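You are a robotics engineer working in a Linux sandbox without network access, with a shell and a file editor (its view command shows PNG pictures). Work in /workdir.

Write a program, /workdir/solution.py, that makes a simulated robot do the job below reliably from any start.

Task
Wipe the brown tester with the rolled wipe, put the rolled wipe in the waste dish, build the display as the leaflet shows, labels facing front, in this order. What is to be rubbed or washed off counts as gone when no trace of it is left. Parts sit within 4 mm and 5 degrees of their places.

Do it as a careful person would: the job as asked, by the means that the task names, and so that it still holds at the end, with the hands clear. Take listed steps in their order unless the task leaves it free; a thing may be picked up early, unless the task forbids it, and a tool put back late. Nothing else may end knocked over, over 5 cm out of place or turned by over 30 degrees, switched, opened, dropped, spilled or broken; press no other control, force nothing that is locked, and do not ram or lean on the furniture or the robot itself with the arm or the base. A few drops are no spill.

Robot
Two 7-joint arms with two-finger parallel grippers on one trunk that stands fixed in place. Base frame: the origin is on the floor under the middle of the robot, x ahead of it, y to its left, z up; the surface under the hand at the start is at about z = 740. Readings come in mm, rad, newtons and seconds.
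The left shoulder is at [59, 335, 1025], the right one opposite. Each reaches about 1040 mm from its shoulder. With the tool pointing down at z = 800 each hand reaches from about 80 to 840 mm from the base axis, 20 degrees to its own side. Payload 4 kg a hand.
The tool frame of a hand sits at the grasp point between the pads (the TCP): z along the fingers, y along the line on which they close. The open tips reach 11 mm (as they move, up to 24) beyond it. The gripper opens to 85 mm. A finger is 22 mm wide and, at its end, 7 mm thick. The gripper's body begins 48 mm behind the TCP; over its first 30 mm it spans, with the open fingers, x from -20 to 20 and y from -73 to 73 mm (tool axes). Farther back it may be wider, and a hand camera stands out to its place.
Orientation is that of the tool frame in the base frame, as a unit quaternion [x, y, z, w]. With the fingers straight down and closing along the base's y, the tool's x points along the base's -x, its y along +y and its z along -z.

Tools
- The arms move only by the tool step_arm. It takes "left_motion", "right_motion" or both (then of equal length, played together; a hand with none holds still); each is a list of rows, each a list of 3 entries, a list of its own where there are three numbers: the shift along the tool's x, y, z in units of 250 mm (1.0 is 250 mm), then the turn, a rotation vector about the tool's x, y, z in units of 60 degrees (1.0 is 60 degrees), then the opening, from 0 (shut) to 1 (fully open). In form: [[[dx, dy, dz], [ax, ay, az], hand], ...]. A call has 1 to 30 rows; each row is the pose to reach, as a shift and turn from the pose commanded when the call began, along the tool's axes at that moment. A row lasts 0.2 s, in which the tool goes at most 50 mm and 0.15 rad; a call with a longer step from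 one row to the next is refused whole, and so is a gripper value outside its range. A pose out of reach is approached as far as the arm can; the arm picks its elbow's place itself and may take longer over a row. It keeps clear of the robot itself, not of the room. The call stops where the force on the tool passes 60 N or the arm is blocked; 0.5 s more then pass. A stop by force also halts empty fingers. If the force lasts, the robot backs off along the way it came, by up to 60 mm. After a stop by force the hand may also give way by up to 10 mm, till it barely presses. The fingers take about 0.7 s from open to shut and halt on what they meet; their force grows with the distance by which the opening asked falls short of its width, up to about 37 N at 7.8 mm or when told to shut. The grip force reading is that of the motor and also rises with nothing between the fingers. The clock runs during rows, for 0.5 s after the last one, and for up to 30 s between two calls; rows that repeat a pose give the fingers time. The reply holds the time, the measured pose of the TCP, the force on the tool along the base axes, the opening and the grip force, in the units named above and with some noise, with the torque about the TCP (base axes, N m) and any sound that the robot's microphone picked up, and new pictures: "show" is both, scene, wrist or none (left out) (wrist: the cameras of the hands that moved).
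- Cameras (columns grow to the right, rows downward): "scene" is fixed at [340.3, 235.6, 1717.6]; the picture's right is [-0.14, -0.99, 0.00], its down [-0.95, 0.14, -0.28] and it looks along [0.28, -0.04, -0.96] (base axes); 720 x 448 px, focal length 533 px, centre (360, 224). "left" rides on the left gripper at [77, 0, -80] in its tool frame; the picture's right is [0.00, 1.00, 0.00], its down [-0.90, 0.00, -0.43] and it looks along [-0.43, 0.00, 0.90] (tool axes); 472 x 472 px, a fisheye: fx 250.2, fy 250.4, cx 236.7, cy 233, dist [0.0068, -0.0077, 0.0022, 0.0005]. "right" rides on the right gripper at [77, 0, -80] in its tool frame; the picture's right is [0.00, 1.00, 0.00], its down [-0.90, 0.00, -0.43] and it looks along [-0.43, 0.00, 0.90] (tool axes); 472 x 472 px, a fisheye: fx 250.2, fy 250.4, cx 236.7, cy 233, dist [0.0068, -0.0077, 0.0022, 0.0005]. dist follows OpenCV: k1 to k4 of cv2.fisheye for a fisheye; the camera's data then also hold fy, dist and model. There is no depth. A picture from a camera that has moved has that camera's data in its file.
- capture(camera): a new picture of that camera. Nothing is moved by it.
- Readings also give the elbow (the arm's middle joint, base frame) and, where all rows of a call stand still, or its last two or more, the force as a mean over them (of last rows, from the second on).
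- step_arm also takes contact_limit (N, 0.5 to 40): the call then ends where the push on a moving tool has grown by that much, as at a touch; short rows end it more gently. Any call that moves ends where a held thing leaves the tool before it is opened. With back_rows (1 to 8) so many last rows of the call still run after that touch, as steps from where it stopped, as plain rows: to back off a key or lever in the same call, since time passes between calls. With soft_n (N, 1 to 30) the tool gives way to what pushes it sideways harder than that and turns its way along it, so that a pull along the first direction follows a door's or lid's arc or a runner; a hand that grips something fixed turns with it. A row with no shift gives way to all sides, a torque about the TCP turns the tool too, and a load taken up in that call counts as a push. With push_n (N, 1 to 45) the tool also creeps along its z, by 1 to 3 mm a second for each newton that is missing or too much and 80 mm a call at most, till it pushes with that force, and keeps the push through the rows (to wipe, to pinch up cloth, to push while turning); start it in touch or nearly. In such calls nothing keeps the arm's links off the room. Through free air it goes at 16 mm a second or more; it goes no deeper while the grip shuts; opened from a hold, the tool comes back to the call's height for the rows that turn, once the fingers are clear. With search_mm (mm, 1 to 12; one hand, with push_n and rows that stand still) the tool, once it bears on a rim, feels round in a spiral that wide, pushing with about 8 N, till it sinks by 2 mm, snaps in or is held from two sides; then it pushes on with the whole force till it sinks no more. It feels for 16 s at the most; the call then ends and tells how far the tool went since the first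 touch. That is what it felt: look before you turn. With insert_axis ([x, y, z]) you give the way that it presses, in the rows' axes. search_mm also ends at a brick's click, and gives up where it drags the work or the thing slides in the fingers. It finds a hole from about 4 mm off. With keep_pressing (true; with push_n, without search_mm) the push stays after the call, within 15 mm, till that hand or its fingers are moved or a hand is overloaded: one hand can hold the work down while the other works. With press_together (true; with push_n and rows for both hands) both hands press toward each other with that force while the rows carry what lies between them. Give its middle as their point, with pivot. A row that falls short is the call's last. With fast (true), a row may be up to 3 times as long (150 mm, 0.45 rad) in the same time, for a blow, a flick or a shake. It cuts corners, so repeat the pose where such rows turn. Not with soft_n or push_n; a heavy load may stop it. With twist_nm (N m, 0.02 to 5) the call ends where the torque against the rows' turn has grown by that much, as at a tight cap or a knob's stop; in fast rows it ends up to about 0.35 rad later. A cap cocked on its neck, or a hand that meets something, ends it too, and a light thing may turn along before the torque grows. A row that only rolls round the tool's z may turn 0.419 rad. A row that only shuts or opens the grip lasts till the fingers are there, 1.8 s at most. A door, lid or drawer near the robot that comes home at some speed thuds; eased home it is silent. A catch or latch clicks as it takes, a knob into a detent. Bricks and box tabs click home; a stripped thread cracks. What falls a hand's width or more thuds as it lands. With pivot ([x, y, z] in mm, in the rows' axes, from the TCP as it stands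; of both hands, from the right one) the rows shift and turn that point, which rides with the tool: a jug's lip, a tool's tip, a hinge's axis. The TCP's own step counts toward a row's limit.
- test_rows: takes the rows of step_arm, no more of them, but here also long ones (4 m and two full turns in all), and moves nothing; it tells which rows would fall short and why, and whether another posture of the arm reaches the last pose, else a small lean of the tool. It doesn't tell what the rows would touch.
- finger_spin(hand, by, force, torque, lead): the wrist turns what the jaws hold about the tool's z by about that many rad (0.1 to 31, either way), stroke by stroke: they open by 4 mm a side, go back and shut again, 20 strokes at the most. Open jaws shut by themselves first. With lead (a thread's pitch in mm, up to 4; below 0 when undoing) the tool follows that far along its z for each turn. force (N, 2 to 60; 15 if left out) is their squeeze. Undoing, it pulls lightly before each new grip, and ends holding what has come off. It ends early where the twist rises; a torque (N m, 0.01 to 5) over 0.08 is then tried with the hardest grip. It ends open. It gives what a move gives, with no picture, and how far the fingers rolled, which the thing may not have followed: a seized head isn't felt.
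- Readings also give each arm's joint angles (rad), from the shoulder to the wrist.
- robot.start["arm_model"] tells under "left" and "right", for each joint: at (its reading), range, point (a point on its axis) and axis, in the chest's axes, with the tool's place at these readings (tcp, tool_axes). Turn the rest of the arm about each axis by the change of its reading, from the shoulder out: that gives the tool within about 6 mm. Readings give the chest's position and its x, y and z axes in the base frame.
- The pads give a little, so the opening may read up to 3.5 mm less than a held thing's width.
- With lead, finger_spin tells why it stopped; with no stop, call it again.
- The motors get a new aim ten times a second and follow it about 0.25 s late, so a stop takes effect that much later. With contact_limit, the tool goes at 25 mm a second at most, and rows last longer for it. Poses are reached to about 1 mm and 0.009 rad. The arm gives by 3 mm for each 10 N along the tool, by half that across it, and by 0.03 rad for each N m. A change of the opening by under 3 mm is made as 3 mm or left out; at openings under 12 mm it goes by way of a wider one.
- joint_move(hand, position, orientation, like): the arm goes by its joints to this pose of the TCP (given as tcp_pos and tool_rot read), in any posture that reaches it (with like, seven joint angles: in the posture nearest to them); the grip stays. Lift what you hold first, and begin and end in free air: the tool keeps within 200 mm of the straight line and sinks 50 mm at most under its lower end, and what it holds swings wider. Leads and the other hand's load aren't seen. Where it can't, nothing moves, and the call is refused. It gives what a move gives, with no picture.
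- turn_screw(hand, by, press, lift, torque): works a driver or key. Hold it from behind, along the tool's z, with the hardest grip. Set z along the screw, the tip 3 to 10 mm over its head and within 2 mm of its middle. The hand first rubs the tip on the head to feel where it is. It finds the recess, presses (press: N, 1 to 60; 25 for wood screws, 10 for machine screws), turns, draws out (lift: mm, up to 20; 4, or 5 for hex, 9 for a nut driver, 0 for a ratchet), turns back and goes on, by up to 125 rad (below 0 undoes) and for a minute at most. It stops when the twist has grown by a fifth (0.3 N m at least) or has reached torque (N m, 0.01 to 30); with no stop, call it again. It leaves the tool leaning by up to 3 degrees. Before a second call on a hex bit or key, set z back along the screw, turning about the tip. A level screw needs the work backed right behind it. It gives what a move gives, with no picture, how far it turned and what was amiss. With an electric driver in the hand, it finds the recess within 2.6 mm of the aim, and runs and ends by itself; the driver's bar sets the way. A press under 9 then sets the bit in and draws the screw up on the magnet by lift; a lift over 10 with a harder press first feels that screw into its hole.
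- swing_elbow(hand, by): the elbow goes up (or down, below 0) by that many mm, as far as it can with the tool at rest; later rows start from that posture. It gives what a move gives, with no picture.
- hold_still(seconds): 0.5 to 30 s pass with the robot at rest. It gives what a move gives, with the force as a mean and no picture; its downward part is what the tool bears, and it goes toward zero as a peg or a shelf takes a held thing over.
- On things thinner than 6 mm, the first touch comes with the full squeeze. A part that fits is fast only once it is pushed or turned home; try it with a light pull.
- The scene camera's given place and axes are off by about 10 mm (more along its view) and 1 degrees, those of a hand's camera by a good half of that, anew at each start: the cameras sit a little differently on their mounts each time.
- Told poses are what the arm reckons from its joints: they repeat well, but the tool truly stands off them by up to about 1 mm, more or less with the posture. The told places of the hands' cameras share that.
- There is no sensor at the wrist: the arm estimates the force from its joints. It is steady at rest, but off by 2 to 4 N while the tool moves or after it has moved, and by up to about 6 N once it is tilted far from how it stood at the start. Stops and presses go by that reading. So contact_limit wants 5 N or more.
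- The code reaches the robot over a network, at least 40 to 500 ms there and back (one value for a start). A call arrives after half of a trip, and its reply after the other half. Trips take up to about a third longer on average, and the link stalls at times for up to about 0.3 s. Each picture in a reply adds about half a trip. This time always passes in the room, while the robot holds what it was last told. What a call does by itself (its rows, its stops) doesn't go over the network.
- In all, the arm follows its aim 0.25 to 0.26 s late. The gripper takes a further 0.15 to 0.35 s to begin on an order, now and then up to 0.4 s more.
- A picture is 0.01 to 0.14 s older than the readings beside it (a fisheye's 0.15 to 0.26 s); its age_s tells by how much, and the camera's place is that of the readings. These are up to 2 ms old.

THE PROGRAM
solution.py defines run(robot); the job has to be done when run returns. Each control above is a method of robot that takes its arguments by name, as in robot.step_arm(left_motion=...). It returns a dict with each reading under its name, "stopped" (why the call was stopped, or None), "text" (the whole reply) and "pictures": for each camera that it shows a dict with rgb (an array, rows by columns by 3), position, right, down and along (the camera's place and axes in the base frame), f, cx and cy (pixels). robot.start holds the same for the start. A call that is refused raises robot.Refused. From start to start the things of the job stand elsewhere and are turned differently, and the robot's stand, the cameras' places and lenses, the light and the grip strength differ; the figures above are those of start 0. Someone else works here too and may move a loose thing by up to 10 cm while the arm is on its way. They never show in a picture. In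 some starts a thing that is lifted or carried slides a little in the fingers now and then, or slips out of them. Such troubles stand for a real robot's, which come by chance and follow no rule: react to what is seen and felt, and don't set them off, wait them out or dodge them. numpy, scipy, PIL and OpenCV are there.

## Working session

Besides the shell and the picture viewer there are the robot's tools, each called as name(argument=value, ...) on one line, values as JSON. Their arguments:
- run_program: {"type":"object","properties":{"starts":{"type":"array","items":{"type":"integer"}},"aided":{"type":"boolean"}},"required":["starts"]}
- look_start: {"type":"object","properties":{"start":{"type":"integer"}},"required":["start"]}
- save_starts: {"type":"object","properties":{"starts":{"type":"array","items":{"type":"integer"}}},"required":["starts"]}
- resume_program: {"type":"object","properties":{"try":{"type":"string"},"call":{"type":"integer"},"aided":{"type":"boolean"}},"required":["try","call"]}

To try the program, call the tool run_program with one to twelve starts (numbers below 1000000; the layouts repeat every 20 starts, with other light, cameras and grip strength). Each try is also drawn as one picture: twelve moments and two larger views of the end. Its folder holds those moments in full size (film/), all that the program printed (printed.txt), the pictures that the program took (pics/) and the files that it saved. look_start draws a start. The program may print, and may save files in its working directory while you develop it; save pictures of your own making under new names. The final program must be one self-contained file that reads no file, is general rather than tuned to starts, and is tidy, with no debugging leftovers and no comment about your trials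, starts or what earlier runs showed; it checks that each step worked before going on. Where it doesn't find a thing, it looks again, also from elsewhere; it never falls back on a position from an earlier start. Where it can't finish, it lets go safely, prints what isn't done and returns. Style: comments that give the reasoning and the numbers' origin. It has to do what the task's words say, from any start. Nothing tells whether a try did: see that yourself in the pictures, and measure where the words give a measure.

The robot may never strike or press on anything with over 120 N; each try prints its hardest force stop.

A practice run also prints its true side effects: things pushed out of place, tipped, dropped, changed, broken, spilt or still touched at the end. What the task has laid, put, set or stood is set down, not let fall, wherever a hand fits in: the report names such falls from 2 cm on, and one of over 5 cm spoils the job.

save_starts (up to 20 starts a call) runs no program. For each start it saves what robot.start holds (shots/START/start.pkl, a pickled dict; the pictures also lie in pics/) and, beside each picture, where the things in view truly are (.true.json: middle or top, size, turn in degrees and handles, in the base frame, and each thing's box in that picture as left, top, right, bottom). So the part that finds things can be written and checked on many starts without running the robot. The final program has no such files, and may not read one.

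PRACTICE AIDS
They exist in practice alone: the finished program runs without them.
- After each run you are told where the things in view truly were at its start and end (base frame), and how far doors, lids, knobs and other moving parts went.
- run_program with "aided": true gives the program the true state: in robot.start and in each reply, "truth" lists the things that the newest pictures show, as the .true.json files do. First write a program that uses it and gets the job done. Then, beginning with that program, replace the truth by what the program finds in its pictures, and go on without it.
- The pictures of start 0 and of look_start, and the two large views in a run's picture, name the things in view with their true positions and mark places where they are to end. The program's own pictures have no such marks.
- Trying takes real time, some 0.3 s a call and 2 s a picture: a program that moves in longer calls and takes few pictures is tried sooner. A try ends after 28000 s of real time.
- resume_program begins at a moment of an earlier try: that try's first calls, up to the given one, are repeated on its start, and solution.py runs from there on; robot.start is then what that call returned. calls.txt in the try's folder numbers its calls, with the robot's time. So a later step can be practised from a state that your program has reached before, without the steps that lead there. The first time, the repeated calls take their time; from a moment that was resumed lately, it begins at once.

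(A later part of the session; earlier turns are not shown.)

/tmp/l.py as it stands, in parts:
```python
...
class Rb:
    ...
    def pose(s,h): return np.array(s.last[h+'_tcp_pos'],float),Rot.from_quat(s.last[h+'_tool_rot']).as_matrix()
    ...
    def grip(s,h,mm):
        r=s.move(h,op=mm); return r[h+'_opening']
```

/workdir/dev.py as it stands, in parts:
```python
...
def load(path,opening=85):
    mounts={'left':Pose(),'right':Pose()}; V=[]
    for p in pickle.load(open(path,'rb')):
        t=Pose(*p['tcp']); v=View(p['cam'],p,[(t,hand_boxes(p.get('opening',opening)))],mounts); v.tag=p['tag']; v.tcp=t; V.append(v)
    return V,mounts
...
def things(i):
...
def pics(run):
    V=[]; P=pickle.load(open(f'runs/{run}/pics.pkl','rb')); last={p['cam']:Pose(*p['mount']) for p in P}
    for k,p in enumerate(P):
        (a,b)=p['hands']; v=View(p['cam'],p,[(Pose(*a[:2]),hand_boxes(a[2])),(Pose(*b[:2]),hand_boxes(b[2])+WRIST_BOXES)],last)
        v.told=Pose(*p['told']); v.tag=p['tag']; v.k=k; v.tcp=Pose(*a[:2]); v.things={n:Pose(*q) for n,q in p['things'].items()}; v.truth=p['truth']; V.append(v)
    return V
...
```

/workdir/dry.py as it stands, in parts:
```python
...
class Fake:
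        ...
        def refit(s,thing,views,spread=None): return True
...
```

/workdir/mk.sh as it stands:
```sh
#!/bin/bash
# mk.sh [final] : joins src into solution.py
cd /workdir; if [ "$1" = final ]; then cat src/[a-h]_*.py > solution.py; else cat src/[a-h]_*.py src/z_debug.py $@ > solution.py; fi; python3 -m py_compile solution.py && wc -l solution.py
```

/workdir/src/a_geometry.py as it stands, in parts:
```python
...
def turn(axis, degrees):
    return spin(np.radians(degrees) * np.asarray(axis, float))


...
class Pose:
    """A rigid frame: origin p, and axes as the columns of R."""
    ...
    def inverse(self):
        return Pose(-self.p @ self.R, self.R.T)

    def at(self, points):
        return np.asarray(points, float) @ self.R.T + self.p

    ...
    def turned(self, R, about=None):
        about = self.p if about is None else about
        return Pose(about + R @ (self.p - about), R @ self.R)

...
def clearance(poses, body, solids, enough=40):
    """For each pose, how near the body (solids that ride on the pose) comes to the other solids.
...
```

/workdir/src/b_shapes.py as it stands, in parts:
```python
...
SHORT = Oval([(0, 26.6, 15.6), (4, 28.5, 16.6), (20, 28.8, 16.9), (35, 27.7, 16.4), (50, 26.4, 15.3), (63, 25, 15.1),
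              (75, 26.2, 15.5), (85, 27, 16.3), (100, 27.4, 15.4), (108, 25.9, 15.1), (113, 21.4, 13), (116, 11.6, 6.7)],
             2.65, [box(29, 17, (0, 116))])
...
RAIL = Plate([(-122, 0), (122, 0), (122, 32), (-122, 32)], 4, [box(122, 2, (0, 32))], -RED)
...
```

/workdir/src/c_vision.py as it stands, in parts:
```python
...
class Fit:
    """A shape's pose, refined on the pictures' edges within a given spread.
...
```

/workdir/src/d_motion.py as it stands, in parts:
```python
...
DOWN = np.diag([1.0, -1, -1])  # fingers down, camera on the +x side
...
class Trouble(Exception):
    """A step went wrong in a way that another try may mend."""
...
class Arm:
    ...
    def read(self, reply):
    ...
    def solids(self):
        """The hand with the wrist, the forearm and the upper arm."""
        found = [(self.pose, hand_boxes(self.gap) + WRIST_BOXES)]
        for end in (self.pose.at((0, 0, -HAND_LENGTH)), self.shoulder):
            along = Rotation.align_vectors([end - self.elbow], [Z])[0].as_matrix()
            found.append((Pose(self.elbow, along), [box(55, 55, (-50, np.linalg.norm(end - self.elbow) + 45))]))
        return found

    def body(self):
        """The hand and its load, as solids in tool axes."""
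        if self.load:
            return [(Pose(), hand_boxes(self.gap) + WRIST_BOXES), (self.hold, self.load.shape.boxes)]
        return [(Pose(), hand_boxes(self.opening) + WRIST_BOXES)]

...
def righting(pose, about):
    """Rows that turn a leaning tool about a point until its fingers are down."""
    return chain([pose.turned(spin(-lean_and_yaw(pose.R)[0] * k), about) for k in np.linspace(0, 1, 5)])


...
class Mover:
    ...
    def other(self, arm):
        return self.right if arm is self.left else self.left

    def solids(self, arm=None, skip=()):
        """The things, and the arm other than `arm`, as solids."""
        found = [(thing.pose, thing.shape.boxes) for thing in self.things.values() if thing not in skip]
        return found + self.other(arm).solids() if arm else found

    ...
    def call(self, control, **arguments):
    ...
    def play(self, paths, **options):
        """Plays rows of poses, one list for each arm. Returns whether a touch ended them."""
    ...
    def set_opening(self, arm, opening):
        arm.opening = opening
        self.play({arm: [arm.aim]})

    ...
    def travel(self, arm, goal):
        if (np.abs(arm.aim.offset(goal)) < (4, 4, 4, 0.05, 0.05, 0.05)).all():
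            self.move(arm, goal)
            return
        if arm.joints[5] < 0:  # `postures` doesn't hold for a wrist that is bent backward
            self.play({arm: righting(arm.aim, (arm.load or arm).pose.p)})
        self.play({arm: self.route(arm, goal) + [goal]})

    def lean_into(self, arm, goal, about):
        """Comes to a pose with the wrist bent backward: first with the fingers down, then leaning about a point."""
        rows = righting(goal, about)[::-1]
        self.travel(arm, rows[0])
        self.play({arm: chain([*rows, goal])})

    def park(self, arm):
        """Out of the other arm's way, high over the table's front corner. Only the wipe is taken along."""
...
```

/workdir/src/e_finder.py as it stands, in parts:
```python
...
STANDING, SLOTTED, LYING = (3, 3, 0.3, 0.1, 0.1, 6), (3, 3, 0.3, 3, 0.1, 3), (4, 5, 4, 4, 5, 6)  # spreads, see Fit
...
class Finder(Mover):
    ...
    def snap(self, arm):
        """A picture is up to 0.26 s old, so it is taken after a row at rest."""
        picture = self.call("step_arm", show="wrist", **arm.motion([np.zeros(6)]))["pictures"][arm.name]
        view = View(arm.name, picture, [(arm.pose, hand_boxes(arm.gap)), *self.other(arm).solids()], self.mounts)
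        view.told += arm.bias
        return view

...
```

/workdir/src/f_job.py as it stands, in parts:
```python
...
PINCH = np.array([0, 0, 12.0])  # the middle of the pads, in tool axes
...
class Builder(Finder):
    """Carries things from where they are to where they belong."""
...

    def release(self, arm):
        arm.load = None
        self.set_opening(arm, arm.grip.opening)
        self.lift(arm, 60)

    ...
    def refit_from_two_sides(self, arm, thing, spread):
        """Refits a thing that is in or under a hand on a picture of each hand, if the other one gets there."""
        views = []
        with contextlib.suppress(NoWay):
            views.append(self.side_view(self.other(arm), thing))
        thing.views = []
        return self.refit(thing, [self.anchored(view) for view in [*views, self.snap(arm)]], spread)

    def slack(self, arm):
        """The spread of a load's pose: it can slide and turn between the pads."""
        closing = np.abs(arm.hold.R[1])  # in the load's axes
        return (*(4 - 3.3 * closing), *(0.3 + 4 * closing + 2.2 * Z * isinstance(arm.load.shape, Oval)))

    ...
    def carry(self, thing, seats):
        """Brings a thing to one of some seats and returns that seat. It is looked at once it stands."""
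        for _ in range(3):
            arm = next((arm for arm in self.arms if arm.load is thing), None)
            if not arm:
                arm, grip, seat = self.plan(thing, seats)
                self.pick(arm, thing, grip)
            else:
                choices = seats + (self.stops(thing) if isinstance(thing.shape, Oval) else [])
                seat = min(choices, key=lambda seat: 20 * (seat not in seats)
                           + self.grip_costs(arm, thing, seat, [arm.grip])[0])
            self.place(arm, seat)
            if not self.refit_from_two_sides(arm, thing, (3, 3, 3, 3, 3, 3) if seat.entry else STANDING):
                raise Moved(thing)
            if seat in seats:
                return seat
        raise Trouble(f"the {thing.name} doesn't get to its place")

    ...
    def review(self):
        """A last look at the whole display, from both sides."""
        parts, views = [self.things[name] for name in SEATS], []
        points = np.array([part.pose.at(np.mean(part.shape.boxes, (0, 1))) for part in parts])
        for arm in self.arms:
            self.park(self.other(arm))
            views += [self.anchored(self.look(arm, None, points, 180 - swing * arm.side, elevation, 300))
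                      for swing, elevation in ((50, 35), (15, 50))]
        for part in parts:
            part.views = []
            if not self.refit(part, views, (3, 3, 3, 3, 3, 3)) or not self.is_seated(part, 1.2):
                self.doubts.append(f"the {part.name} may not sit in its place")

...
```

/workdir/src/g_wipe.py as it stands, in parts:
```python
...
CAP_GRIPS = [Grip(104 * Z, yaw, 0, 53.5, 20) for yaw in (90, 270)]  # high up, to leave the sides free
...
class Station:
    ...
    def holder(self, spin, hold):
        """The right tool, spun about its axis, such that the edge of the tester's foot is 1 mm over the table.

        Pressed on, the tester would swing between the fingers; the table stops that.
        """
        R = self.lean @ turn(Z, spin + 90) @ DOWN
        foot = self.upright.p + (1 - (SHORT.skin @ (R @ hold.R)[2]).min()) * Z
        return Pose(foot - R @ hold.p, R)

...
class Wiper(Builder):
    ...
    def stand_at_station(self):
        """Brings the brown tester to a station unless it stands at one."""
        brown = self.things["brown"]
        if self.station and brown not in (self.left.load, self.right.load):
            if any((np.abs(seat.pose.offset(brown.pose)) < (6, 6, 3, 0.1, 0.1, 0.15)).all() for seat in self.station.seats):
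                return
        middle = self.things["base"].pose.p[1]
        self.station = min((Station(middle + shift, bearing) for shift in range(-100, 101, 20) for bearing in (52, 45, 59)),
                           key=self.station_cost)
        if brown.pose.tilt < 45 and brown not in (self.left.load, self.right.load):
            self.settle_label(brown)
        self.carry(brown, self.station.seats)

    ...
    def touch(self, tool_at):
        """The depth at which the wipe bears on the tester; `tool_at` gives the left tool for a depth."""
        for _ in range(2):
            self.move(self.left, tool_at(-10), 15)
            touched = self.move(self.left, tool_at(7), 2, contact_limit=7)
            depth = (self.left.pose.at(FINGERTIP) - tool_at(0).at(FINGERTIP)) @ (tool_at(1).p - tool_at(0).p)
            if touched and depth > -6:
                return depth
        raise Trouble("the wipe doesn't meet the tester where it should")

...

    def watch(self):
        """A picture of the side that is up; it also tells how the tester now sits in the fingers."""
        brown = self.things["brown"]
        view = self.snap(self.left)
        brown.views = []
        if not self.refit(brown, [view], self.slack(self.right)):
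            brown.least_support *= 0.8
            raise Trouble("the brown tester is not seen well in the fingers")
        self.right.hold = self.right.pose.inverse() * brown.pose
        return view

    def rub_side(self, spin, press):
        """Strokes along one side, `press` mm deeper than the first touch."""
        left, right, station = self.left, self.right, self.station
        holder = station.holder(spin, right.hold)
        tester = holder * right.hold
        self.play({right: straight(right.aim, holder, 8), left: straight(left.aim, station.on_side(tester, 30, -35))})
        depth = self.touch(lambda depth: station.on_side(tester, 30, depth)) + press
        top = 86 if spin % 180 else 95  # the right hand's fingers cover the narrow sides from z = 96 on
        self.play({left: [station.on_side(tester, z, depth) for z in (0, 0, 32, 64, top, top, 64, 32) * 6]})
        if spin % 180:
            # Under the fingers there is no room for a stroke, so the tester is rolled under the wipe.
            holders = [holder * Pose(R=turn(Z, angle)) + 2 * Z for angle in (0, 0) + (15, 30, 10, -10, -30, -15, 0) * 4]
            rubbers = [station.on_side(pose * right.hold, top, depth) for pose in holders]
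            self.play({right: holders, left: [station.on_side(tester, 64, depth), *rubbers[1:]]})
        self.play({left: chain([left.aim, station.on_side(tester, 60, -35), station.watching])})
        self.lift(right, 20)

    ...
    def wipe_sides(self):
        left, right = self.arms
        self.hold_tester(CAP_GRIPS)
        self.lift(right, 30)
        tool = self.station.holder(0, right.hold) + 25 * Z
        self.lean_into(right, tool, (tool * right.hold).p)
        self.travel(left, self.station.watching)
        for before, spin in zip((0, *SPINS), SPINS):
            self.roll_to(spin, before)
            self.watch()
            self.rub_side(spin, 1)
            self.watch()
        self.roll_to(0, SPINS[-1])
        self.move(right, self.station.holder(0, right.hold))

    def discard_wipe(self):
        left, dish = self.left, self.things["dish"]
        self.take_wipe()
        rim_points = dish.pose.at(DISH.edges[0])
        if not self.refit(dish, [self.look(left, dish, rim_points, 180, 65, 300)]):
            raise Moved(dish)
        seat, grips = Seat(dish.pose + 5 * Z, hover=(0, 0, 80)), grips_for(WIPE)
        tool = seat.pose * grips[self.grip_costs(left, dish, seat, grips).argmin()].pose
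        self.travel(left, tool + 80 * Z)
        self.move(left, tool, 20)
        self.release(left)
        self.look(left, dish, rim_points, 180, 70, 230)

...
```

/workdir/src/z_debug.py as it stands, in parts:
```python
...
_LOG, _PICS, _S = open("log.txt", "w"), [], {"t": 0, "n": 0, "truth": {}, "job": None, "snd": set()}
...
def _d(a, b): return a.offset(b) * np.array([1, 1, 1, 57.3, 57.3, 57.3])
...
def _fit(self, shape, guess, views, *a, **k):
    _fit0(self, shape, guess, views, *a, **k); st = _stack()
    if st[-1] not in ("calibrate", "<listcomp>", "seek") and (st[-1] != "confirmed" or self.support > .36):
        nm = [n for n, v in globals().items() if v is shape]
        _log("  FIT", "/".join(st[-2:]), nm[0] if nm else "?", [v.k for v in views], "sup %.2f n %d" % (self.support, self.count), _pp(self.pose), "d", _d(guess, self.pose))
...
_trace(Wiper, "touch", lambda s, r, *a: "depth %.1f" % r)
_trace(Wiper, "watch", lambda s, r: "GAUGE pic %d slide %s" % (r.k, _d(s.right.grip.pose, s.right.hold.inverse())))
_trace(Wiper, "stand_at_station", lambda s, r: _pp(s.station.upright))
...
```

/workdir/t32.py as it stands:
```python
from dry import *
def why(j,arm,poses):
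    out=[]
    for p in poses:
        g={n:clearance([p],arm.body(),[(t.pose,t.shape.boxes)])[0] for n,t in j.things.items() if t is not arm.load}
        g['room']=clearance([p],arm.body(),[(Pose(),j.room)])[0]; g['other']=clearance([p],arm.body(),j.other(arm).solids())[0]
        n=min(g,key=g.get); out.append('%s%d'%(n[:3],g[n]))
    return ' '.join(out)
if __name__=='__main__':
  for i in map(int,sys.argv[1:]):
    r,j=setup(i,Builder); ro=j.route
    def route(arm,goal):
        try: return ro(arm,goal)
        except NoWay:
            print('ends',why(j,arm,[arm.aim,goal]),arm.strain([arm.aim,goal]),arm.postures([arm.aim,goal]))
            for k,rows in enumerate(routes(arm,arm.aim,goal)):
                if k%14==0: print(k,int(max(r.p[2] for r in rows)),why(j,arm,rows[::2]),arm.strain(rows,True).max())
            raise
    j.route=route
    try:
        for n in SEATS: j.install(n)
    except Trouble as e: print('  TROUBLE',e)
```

```bash
cd /workdir; python3 - <<'E'
import re
def sub(f,a,b):
    s=open(f).read(); assert s.count(a)==1,(f,a,s.count(a)); open(f,'w').write(s.replace(a,b))
sub('src/d_motion.py','''            self.play({arm: righting(arm.aim, (arm.load or arm).pose.p)})
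''','''            rows = righting(arm.aim, (arm.load or arm).pose.p)
            if clearance(rows, arm.body(), self.other(arm).solids()).min() < 15:
                self.park(self.other(arm))
            self.play({arm: rows})
''')
sub('src/d_motion.py','''        """Comes to a pose with the wrist bent backward: first with the fingers down, then leaning about a point."""
        rows = righting(goal, about)[::-1]
        self.travel(arm, rows[0])
''','''        """Comes to a pose with the fingers down first, and then leaning about a point.

        With the elbow at its highest the wrist simply bends backward. From any
        other place the elbow would swing far out and end at its joints' limits.
        """
        rows = righting(goal, about)[::-1]
        self.travel(arm, rows[0])
        if len(rows) > 6:
            self.call("swing_elbow", hand=arm.name, by=300)
''')
sub('src/f_job.py','''            if not self.refit_from_two_sides(arm, thing, (3, 3, 3, 3, 3, 3) if seat.entry else STANDING):
''','''            lean = 0.2 if thing.shape is RAIL else 3  # too low for its lean to show; the notches keep it upright
            if not self.refit_from_two_sides(arm, thing, (3, 3, 3, lean, 3, 3) if seat.entry else STANDING):
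''')
sub('src/f_job.py','''self.refit(part, views, (3, 3, 3, 3, 3, 3)) or''','''self.refit(part, views, STANDING) or''')
sub('src/f_job.py','''    def release(self, arm):
        arm.load = None
        self.set_opening(arm, arm.grip.opening)
''','''    def release(self, arm, opening=None):
        arm.load = None
        self.set_opening(arm, opening or arm.grip.opening)
''')
sub('src/g_wipe.py','''        self.release(left)
        self.look''','''        self.release(left, 18)  # opened any wider, the fingers would wedge in the dish
        self.look''')
sub('src/g_wipe.py','tool_at(7), 2,','tool_at(12), 2,')
sub('src/g_wipe.py','''        brown = self.things["brown"]
        view = self.snap(self.left)
        brown.views = []
        if not self.refit(brown, [view], self.slack(self.right)):
            brown.least_support *= 0.8
            raise Trouble("the brown tester is not seen well in the fingers")
        self.right.hold = self.right.pose.inverse() * brown.pose
        return view
''','''        right, brown = self.right, self.things["brown"]
        view = self.snap(self.left)
        swung = [brown.pose.turned(turn(right.pose.R[:, 1], angle), right.pose.at(PINCH)) for angle in range(-12, 13, 4)]
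        fit = max((Fit(SHORT, pose, [view], self.slack(right)) for pose in swung), key=lambda fit: fit.support)
        if fit.support < brown.least_support:
            brown.least_support *= 0.8
            raise Trouble("the brown tester is not seen well in the fingers")
        brown.pose, right.hold = fit.pose, right.pose.inverse() * fit.pose
        return view
''')
E
cat > t35.py <<'E'
from dev import *
class A: pass
for run in ('021_start11','021_start22','021_start39','021_start33','021_start25'):
    V=pics(run)
    P=pickle.load(open(f'runs/{run}/pics.pkl','rb'))
    for v in V:
        if 'watch' not in v.tag: continue
        R=Pose(*P[v.k]['hands'][1][:2]); b=v.things['brown']
        a=A(); a.hold=R.inverse()*b; a.load=A(); a.load.shape=SHORT
        sl=Builder.slack(None,a)
        fs=[Fit(SHORT,b.turned(turn(R.R[:,1],g),R.at(PINCH)),[v],sl) for g in range(-12,13,4)]
        f=max(fs,key=lambda f:f.support)
        t=[t for t in v.truth if t['name']=='brown tester'][0]
        print(run[-2:],v.k,' '.join('%d'%(100*f.support) for f in fs),'err',(f.pose.at((0,0,53))-t['centre']).round(1),'tilt %.0f/%d'%(f.pose.tilt,t['tilt']))
E
python3 t35.py
```

```text
11 33 20 58 60 31 24 23 20 err [1.8 0.9 0.9] tilt 51/50
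11 40 19 28 61 61 25 22 19 err [0.7 1.5 1.4] tilt 51/50
11 41 15 17 19 26 59 58 30 err [1.9 1.7 1.5] tilt 49/48
11 42 41 43 44 41 41 45 42 err [1.6 3.7 4.1] tilt 59/53
11 43 41 43 44 43 46 46 42 err [2.5 4.4 6.3] tilt 58/49
11 44 20 26 53 60 61 19 17 err [ 0.1  0.6 -0.9] tilt 49/52
11 45 17 20 22 38 63 62 28 err [1.4 1.6 1.5] tilt 49/49
11 46 36 55 59 60 57 54 49 err [2. 2. 2.] tilt 49/46
22 33 21 22 62 62 38 21 19 err [ 0.8 -0.   0. ] tilt 50/51
22 34 19 30 68 68 31 21 20 err [1.1 0.4 1.5] tilt 51/50
22 35 51 51 53 62 63 61 58 err [2.1 0.5 2.1] tilt 48/45
22 36 55 57 60 66 66 65 60 err [1.1 0.8 2. ] tilt 49/47
22 37 23 60 60 58 32 18 17 err [ 0.5 -0.2 -0.8] tilt 49/50
22 44 19 24 60 62 60 22 18 err [-0.3 -2.1  1.1] tilt 50/50
22 45 22 66 67 66 23 20 15 err [-0.4 -2.   1.5] tilt 51/50
22 46 54 59 58 58 64 61 53 err [ 1.6 -0.2  2.2] tilt 49/45
22 47 49 57 57 61 58 56 54 err [1.1 0.3 1.5] tilt 48/46
22 48 25 49 59 60 33 19 15 err [-1.  -1.3  0.7] tilt 49/50
22 49 22 59 60 62 31 20 18 err [-0.2  0.2 -0.9] tilt 49/49
22 50 53 57 65 65 63 56 44 err [1.  0.2 1.2] tilt 56/55
39 33 15 18 53 53 51 23 19 err [-0.6  0.2  1.4] tilt 50/50
39 34 15 14 14 17 48 48 49 err [-0.8  0.3  1.1] tilt 48/48
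39 41 16 19 54 54 29 25 18 err [-0.  -0.2  1.4] tilt 50/50
39 42 15 16 20 52 53 28 24 err [ 0.1 -0.1  1.6] tilt 50/49
39 43 46 47 47 52 51 47 33 err [-0.4  1.1  2.7] tilt 54/52
39 44 47 48 50 56 55 54 39 err [0.2 0.6 2. ] tilt 55/53
39 45 21 33 52 54 27 19 14 err [-0.9 -0.8  0.7] tilt 51/51
39 46 17 20 32 58 58 20 15 err [-0.7 -0.   1.4] tilt 51/51
39 47 41 56 57 57 50 50 47 err [0.1 0.5 2. ] tilt 47/46
39 48 42 56 57 57 50 49 47 err [0.1 0.8 1.3] tilt 49/48
33 33 24 28 64 64 32 23 21 err [-0.8 -0.5  0.6] tilt 50/50
33 34 24 59 66 34 22 21 17 err [ 0.1 -0.3  0.4] tilt 51/50
33 35 56 56 64 64 64 46 40 err [ 0.3 -0.2  2.7] tilt 47/45
33 36 56 57 58 65 66 64 46 err [0.9 0.8 1.9] tilt 50/47
33 37 27 44 65 65 24 22 22 err [-2.4 -2.3 -0.2] tilt 49/50
33 38 15 22 41 69 72 35 22 err [-2.  -1.8  0.7] tilt 50/49
33 39 63 66 66 65 61 62 59 err [ 0.5 -0.1  2.9] tilt 52/49
33 40 47 65 67 66 61 60 60 err [0.6 0.6 2.4] tilt 53/51
25 33 24 21 25 69 65 28 24 err [-1.2  0.6 -0.5] tilt 50/50
25 34 26 26 38 71 65 26 23 err [-0.4  1.   1.4] tilt 50/49
25 35 60 62 56 63 68 67 66 err [-0.2  2.   2.6] tilt 52/49
25 36 58 58 59 66 66 66 64 err [-0.1  1.5  2.8] tilt 52/49
25 37 26 69 71 71 35 25 25 err [-0.7  0.8 -0.2] tilt 50/50
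```

```bash
cd /workdir; python3 - <<'E'
def sub(f,a,b):
    s=open(f).read(); assert s.count(a)==1,(f,a,s.count(a)); open(f,'w').write(s.replace(a,b))
sub('src/g_wipe.py','''foot is 1 mm over the table.

        Pressed on, the tester would swing between the fingers; the table stops that.
        """
        R = self.lean @ turn(Z, spin + 90) @ DOWN
        foot = self.upright.p + (1 - (SHORT.skin @ (R @ hold.R)[2]).min()) * Z
''','''foot rests on the table.

        Pressed on, the tester would swing between the fingers; the table stops that.
        """
        R = self.lean @ turn(Z, spin + 90) @ DOWN
        foot = self.upright.p - (SHORT.skin @ (R @ hold.R)[2]).min() * Z
''')
sub('src/g_wipe.py','''    def watch(self):
        """A picture of the side that is up; it also tells how the tester now sits in the fingers."""
''','''    def watch(self, spin):
        """A picture of the side that is up. That of a narrow side also tells how the tester sits in the fingers."""
''')
sub('src/g_wipe.py','''        brown.pose, right.hold = fit.pose, right.pose.inverse() * fit.pose
        return view
''','''        if spin % 180:
            right.hold = right.pose.inverse() * fit.pose
        return view, fit.pose
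''')
sub('src/g_wipe.py','''        holder = station.holder(spin, right.hold)
        tester =''','''        if spin % 180 == 0:  # between the table and the wipe the tester swings back into line with the fingers
            right.hold = right.hold.turned(turn(Y, np.degrees(np.arcsin(right.hold.R[0, 2]))), PINCH)
        holder = station.holder(spin, right.hold)
        tester =''')
sub('src/g_wipe.py','''            self.watch()
            self.rub_side(spin, 1)
            self.watch()
''','''            self.watch(spin)
            self.rub_side(spin, 1.5)
            self.watch(spin)
''')
sub('src/z_debug.py','''lambda s, r: "GAUGE pic %d slide %s" % (r.k, _d(s.right.grip.pose, s.right.hold.inverse())))''','''lambda s, r, *a: _PICS[r[0].k].update(fit=(r[1].p, r[1].R)) or "GAUGE pic %d slide %s" % (r[0].k, _d(s.right.grip.pose, r[1].inverse() * s.right.pose)))''')
sub('src/z_debug.py','''("calibrate", "<listcomp>", "seek")''','''("calibrate", "<listcomp>", "<genexpr>", "seek")''')
E
python3 - <<'E'
from dev import *
h=CAP_GRIPS[0].pose.inverse().turned(turn(Y,5),PINCH); print(h.R[:,2]); h2=h.turned(turn(Y,np.degrees(np.arcsin(h.R[0,2]))),PINCH); print(h2.R[:,2],h2.p)
E
cat dry.py fake.py | head -90
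```

```text
[-0.09  0.   -1.  ]
[ 0.  0. -1.] [ -0.   0. 116.]
# dry run of the planning on true layouts: no pictures, ideal arms
import sys
from dev import *
BYS={0:170,1:170,2:20,3:20,4:20,5:220,6:20,7:20,8:20,9:120,10:120,11:70,12:70,13:170,14:20,15:170,16:120,17:20,18:20,19:20}
class Fake:
    class Refused(Exception): pass
    def __init__(s,i):
        s.start=pickle.load(open(f'shots/{i}/start.pkl','rb')); s.st=dict(s.start); s.st['text']=''; s.width={'left':0,'right':0}; s.calls=0; s.caps=0; s.high=0; s.back=0; s.cloth=0; s.touch=None
    def put(s,h,p):
        s.st[h+'_tcp_pos']=p.p; s.st[h+'_tool_rot']=Rotation.from_matrix(p.R).as_quat()
        a=getattr(s.job,h); q=a.postures([p])[0]
        if abs(q[4])>2 and q[5]<1.6 and h=='right' and s.job.__class__.__mro__[1].__name__=='Wiper': q[4:]=wrap(q[4]+np.pi,2*np.pi),-q[5],wrap(q[6]+np.pi,2*np.pi); s.jump=True
        if s.st[h+'_joint angles'][5]<.4: s.jump=True
        if abs(q[6]-s.st[h+'_joint angles'][6])>2.5 and s.st['time']>12 and not s.jump: print('  !! q7 wrap',h,p.p)
        if (np.abs(q)>JOINT_LIMITS).any() and not s.jump and s.st['time']>12: print('  !! limit',h,p.p,q)
        if a.stretch(p)>FULL_STRETCH+4: print('  !! reach',h,p.p,a.stretch(p))
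        s.st[h+'_joint angles']=q; s.st[h+'_elbow']=a.shoulder+UPPER_ARM*a.links([p])[0][0][:,2]
        if a.load and isinstance(a.load.shape,Oval): f=(p*a.hold).p; s.high=max(s.high,f[2]-TABLE); s.back=max(s.back,560-f[0])
    def step_arm(s,**k):
        s.calls+=1; s.caps+='show' in k; s.st['stopped']=None; s.jump=False
        for h in('left','right'):
            m=k.get(h+'_motion')
            if not m: continue
            assert len(m)<=30
            p0=Pose(s.st[h+'_tcp_pos'],Rotation.from_quat(s.st[h+'_tool_rot']).as_matrix()); pp=p0
            for r in m:
                p=p0.nudged(np.r_[np.array(r[0])*250,np.array(r[1])*np.pi/3]); d=pp.offset(p); roll=np.abs(d[:5]).max()<1e-4
                if np.linalg.norm(d[:3])>50 or np.linalg.norm(d[3:])>(.419 if roll else .15): print('  !! ROW too long',h,d)
                pp=p; s.put(h,p)
            if 0<k.get('contact_limit',0)<10: s.put(h,pp+8*unit(p0.p-pp.p)); s.st['stopped']='as was asked'
            s.st[h+'_opening']=max(m[-1][2]*85,s.width[h]); n=len(m)
        dt=n*.2+.7+2*('contact_limit' in k); s.st['time']+=dt; s.cloth+=dt*(getattr(s.job.left.load,'name','')=='wipe')
        return dict(s.st)
    def joint_move(s,hand,position,orientation,like):
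        s.jump=True; s.st['stopped']=None
        s.put(hand,Pose(position,Rotation.from_quat(orientation).as_matrix())); s.st['time']+=5; return dict(s.st)
    def hold_still(s,seconds): s.st['time']+=seconds; s.st['stopped']=None; return dict(s.st)
def setup(i,cls,verbose=True):
    class Dry(cls):
        def refit(s,thing,views,spread=None): return True
        def anchored(s,v): return v
        def read_label(s,thing,views): thing.facing+=1
        def grasp(s,arm,thing,grip):
            s.robot.width[arm.name]=grip.width-.5; super().grasp(arm,thing,grip)
        def release(s,arm): s.robot.width[arm.name]=0; super().release(arm)
        def recover(s,t): print('  RECOVER',t); super().recover(t)
        def side_view(s,a,t):
            try: return super().side_view(a,t)
            except NoWay: s.log.append('(noview)'); raise
        def plan(s,thing,seats):
            a,g,d=super().plan(thing,seats); t=np.degrees(np.arccos(-g.pose.R[2,2]))
            s.log.append('%s:%s%d%s%s'%(thing.name[:3],a.name[0].upper(),round(t),'' if d in seats else '>stop','/%.1f'%(s.grip_costs(a,thing,Seat(thing.pose),[g])+s.grip_costs(a,thing,d,[g]))[0])); return a,g,d
        def place(s,a,seat):
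            super().place(a,seat)
            if s.robot.high: s.log[-1]+='h%d'%s.robot.high; s.robot.high=0
    r=Fake(i); j=Dry(r); r.job=j; j.log=[]; T=things(i)
    H=T['header']; H=standing(*H.p,H.yaw)
    j.things['base']=Thing('base',BASE,standing(625,BYS[i],740,-90),STANDING)
    j.things['header']=Thing('header',HEADER,H*Pose((0,4.2,0),turn(X,3.4)),SLOTTED)
    for n,(sh,x,y) in BOARD.items(): j.things[n]=Thing(n,sh,H*Pose((x,y+3.5,0),turn(Z,CHEEK_YAW if sh is CHEEK else 0)),SLOTTED)
    for n in POCKETS: j.things[n]=Thing(n,SHAPES(n),T[n],STANDING)
    j.things['wipe']=Thing('wipe',WIPE,T['wipe'],STANDING); j.homes=[T[n].p for n in POCKETS]
    j.room=[*ROOM, box((460, 900), 1000, (0, 900))]
    for a in j.arms:
        try: j.park(a)
        except NoWay as e: print('  start',e)
    j.sweep(j.right); j.sweep(j.left); j.room=ROOM
    return r,j
CHEEK_YAW=0
if __name__=='__main__':
  for i in map(int,sys.argv[1:]):
    t=time.time(); r,j=setup(i,Builder)
    try:
        for n in SEATS: j.install(n)
    except Trouble as e: print('  TROUBLE',e)
    print(i,' '.join(j.log),'| t %d calls %d pics %d cpu %d'%(r.st['time'],r.calls,r.caps,time.time()-t),j.doubts or '')
# dry run: checks row limits only
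import numpy as np,pickle,sys
from scipy.spatial.transform import Rotation as Rot
import kin
class Fake:
    class Refused(Exception): pass
    def __init__(s,i):
        s.start=pickle.load(open(f'shots/{i}/start.pkl','rb')); s.st=dict(s.start); s.st['stopped']=None; s.st['text']=''
    def step_arm(s,**k):
        for h in('left','right'):
            m=k.get(h+'_motion')
            if not m: continue
            assert len(m)<=30
            p0=np.array(s.st[h+'_tcp_pos']); R0=Rot.from_quat(s.st[h+'_tool_rot']); pp,RR=p0,R0
```

```bash
cd /workdir; printf '\nBuilder.install = lambda s, n: None\nBuilder.review = lambda s: None\n' > src/y_noasm.txt; sed -i 's/    def hold_still(s,seconds)/    def swing_elbow(s,hand,by): s.st["stopped"]=None; return dict(s.st)\n    def hold_still(s,seconds)/; s/def release(s,arm): s.robot.width\[arm.name\]=0; super().release(arm)/def release(s,arm,*a): s.robot.width[arm.name]=0; super().release(arm,*a)\n        def watch(s,spin): return None,None/' dry.py; python3 dryw.py 0 2 5 11 2>&1 | cut -c1-200; ./mk.sh src/y_fake.txt src/y_noasm.txt
```

```text
0 bro:L0/0.0h55 wi54/1.3 [y110 b59 c2.5]h63 z747 y-90 | t 422 cloth 198 cpu 1 {}
2 bro:R0/0.0h55 wi42/0.7 [y120 b45 c2.5]h63 z747 y-90 | t 408 cloth 198 cpu 1 {}
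5 bro:L0/0.0h55 wi42/0.7 [y120 b59 c2.3]h63 z747 y-90 | t 422 cloth 198 cpu 1 {}
11 bro:R0/0.0h55 wi30/0.6 [y110 b59 c2.5]h63 z747 y-90 | t 408 cloth 199 cpu 1 {}
1697 solution.py
```

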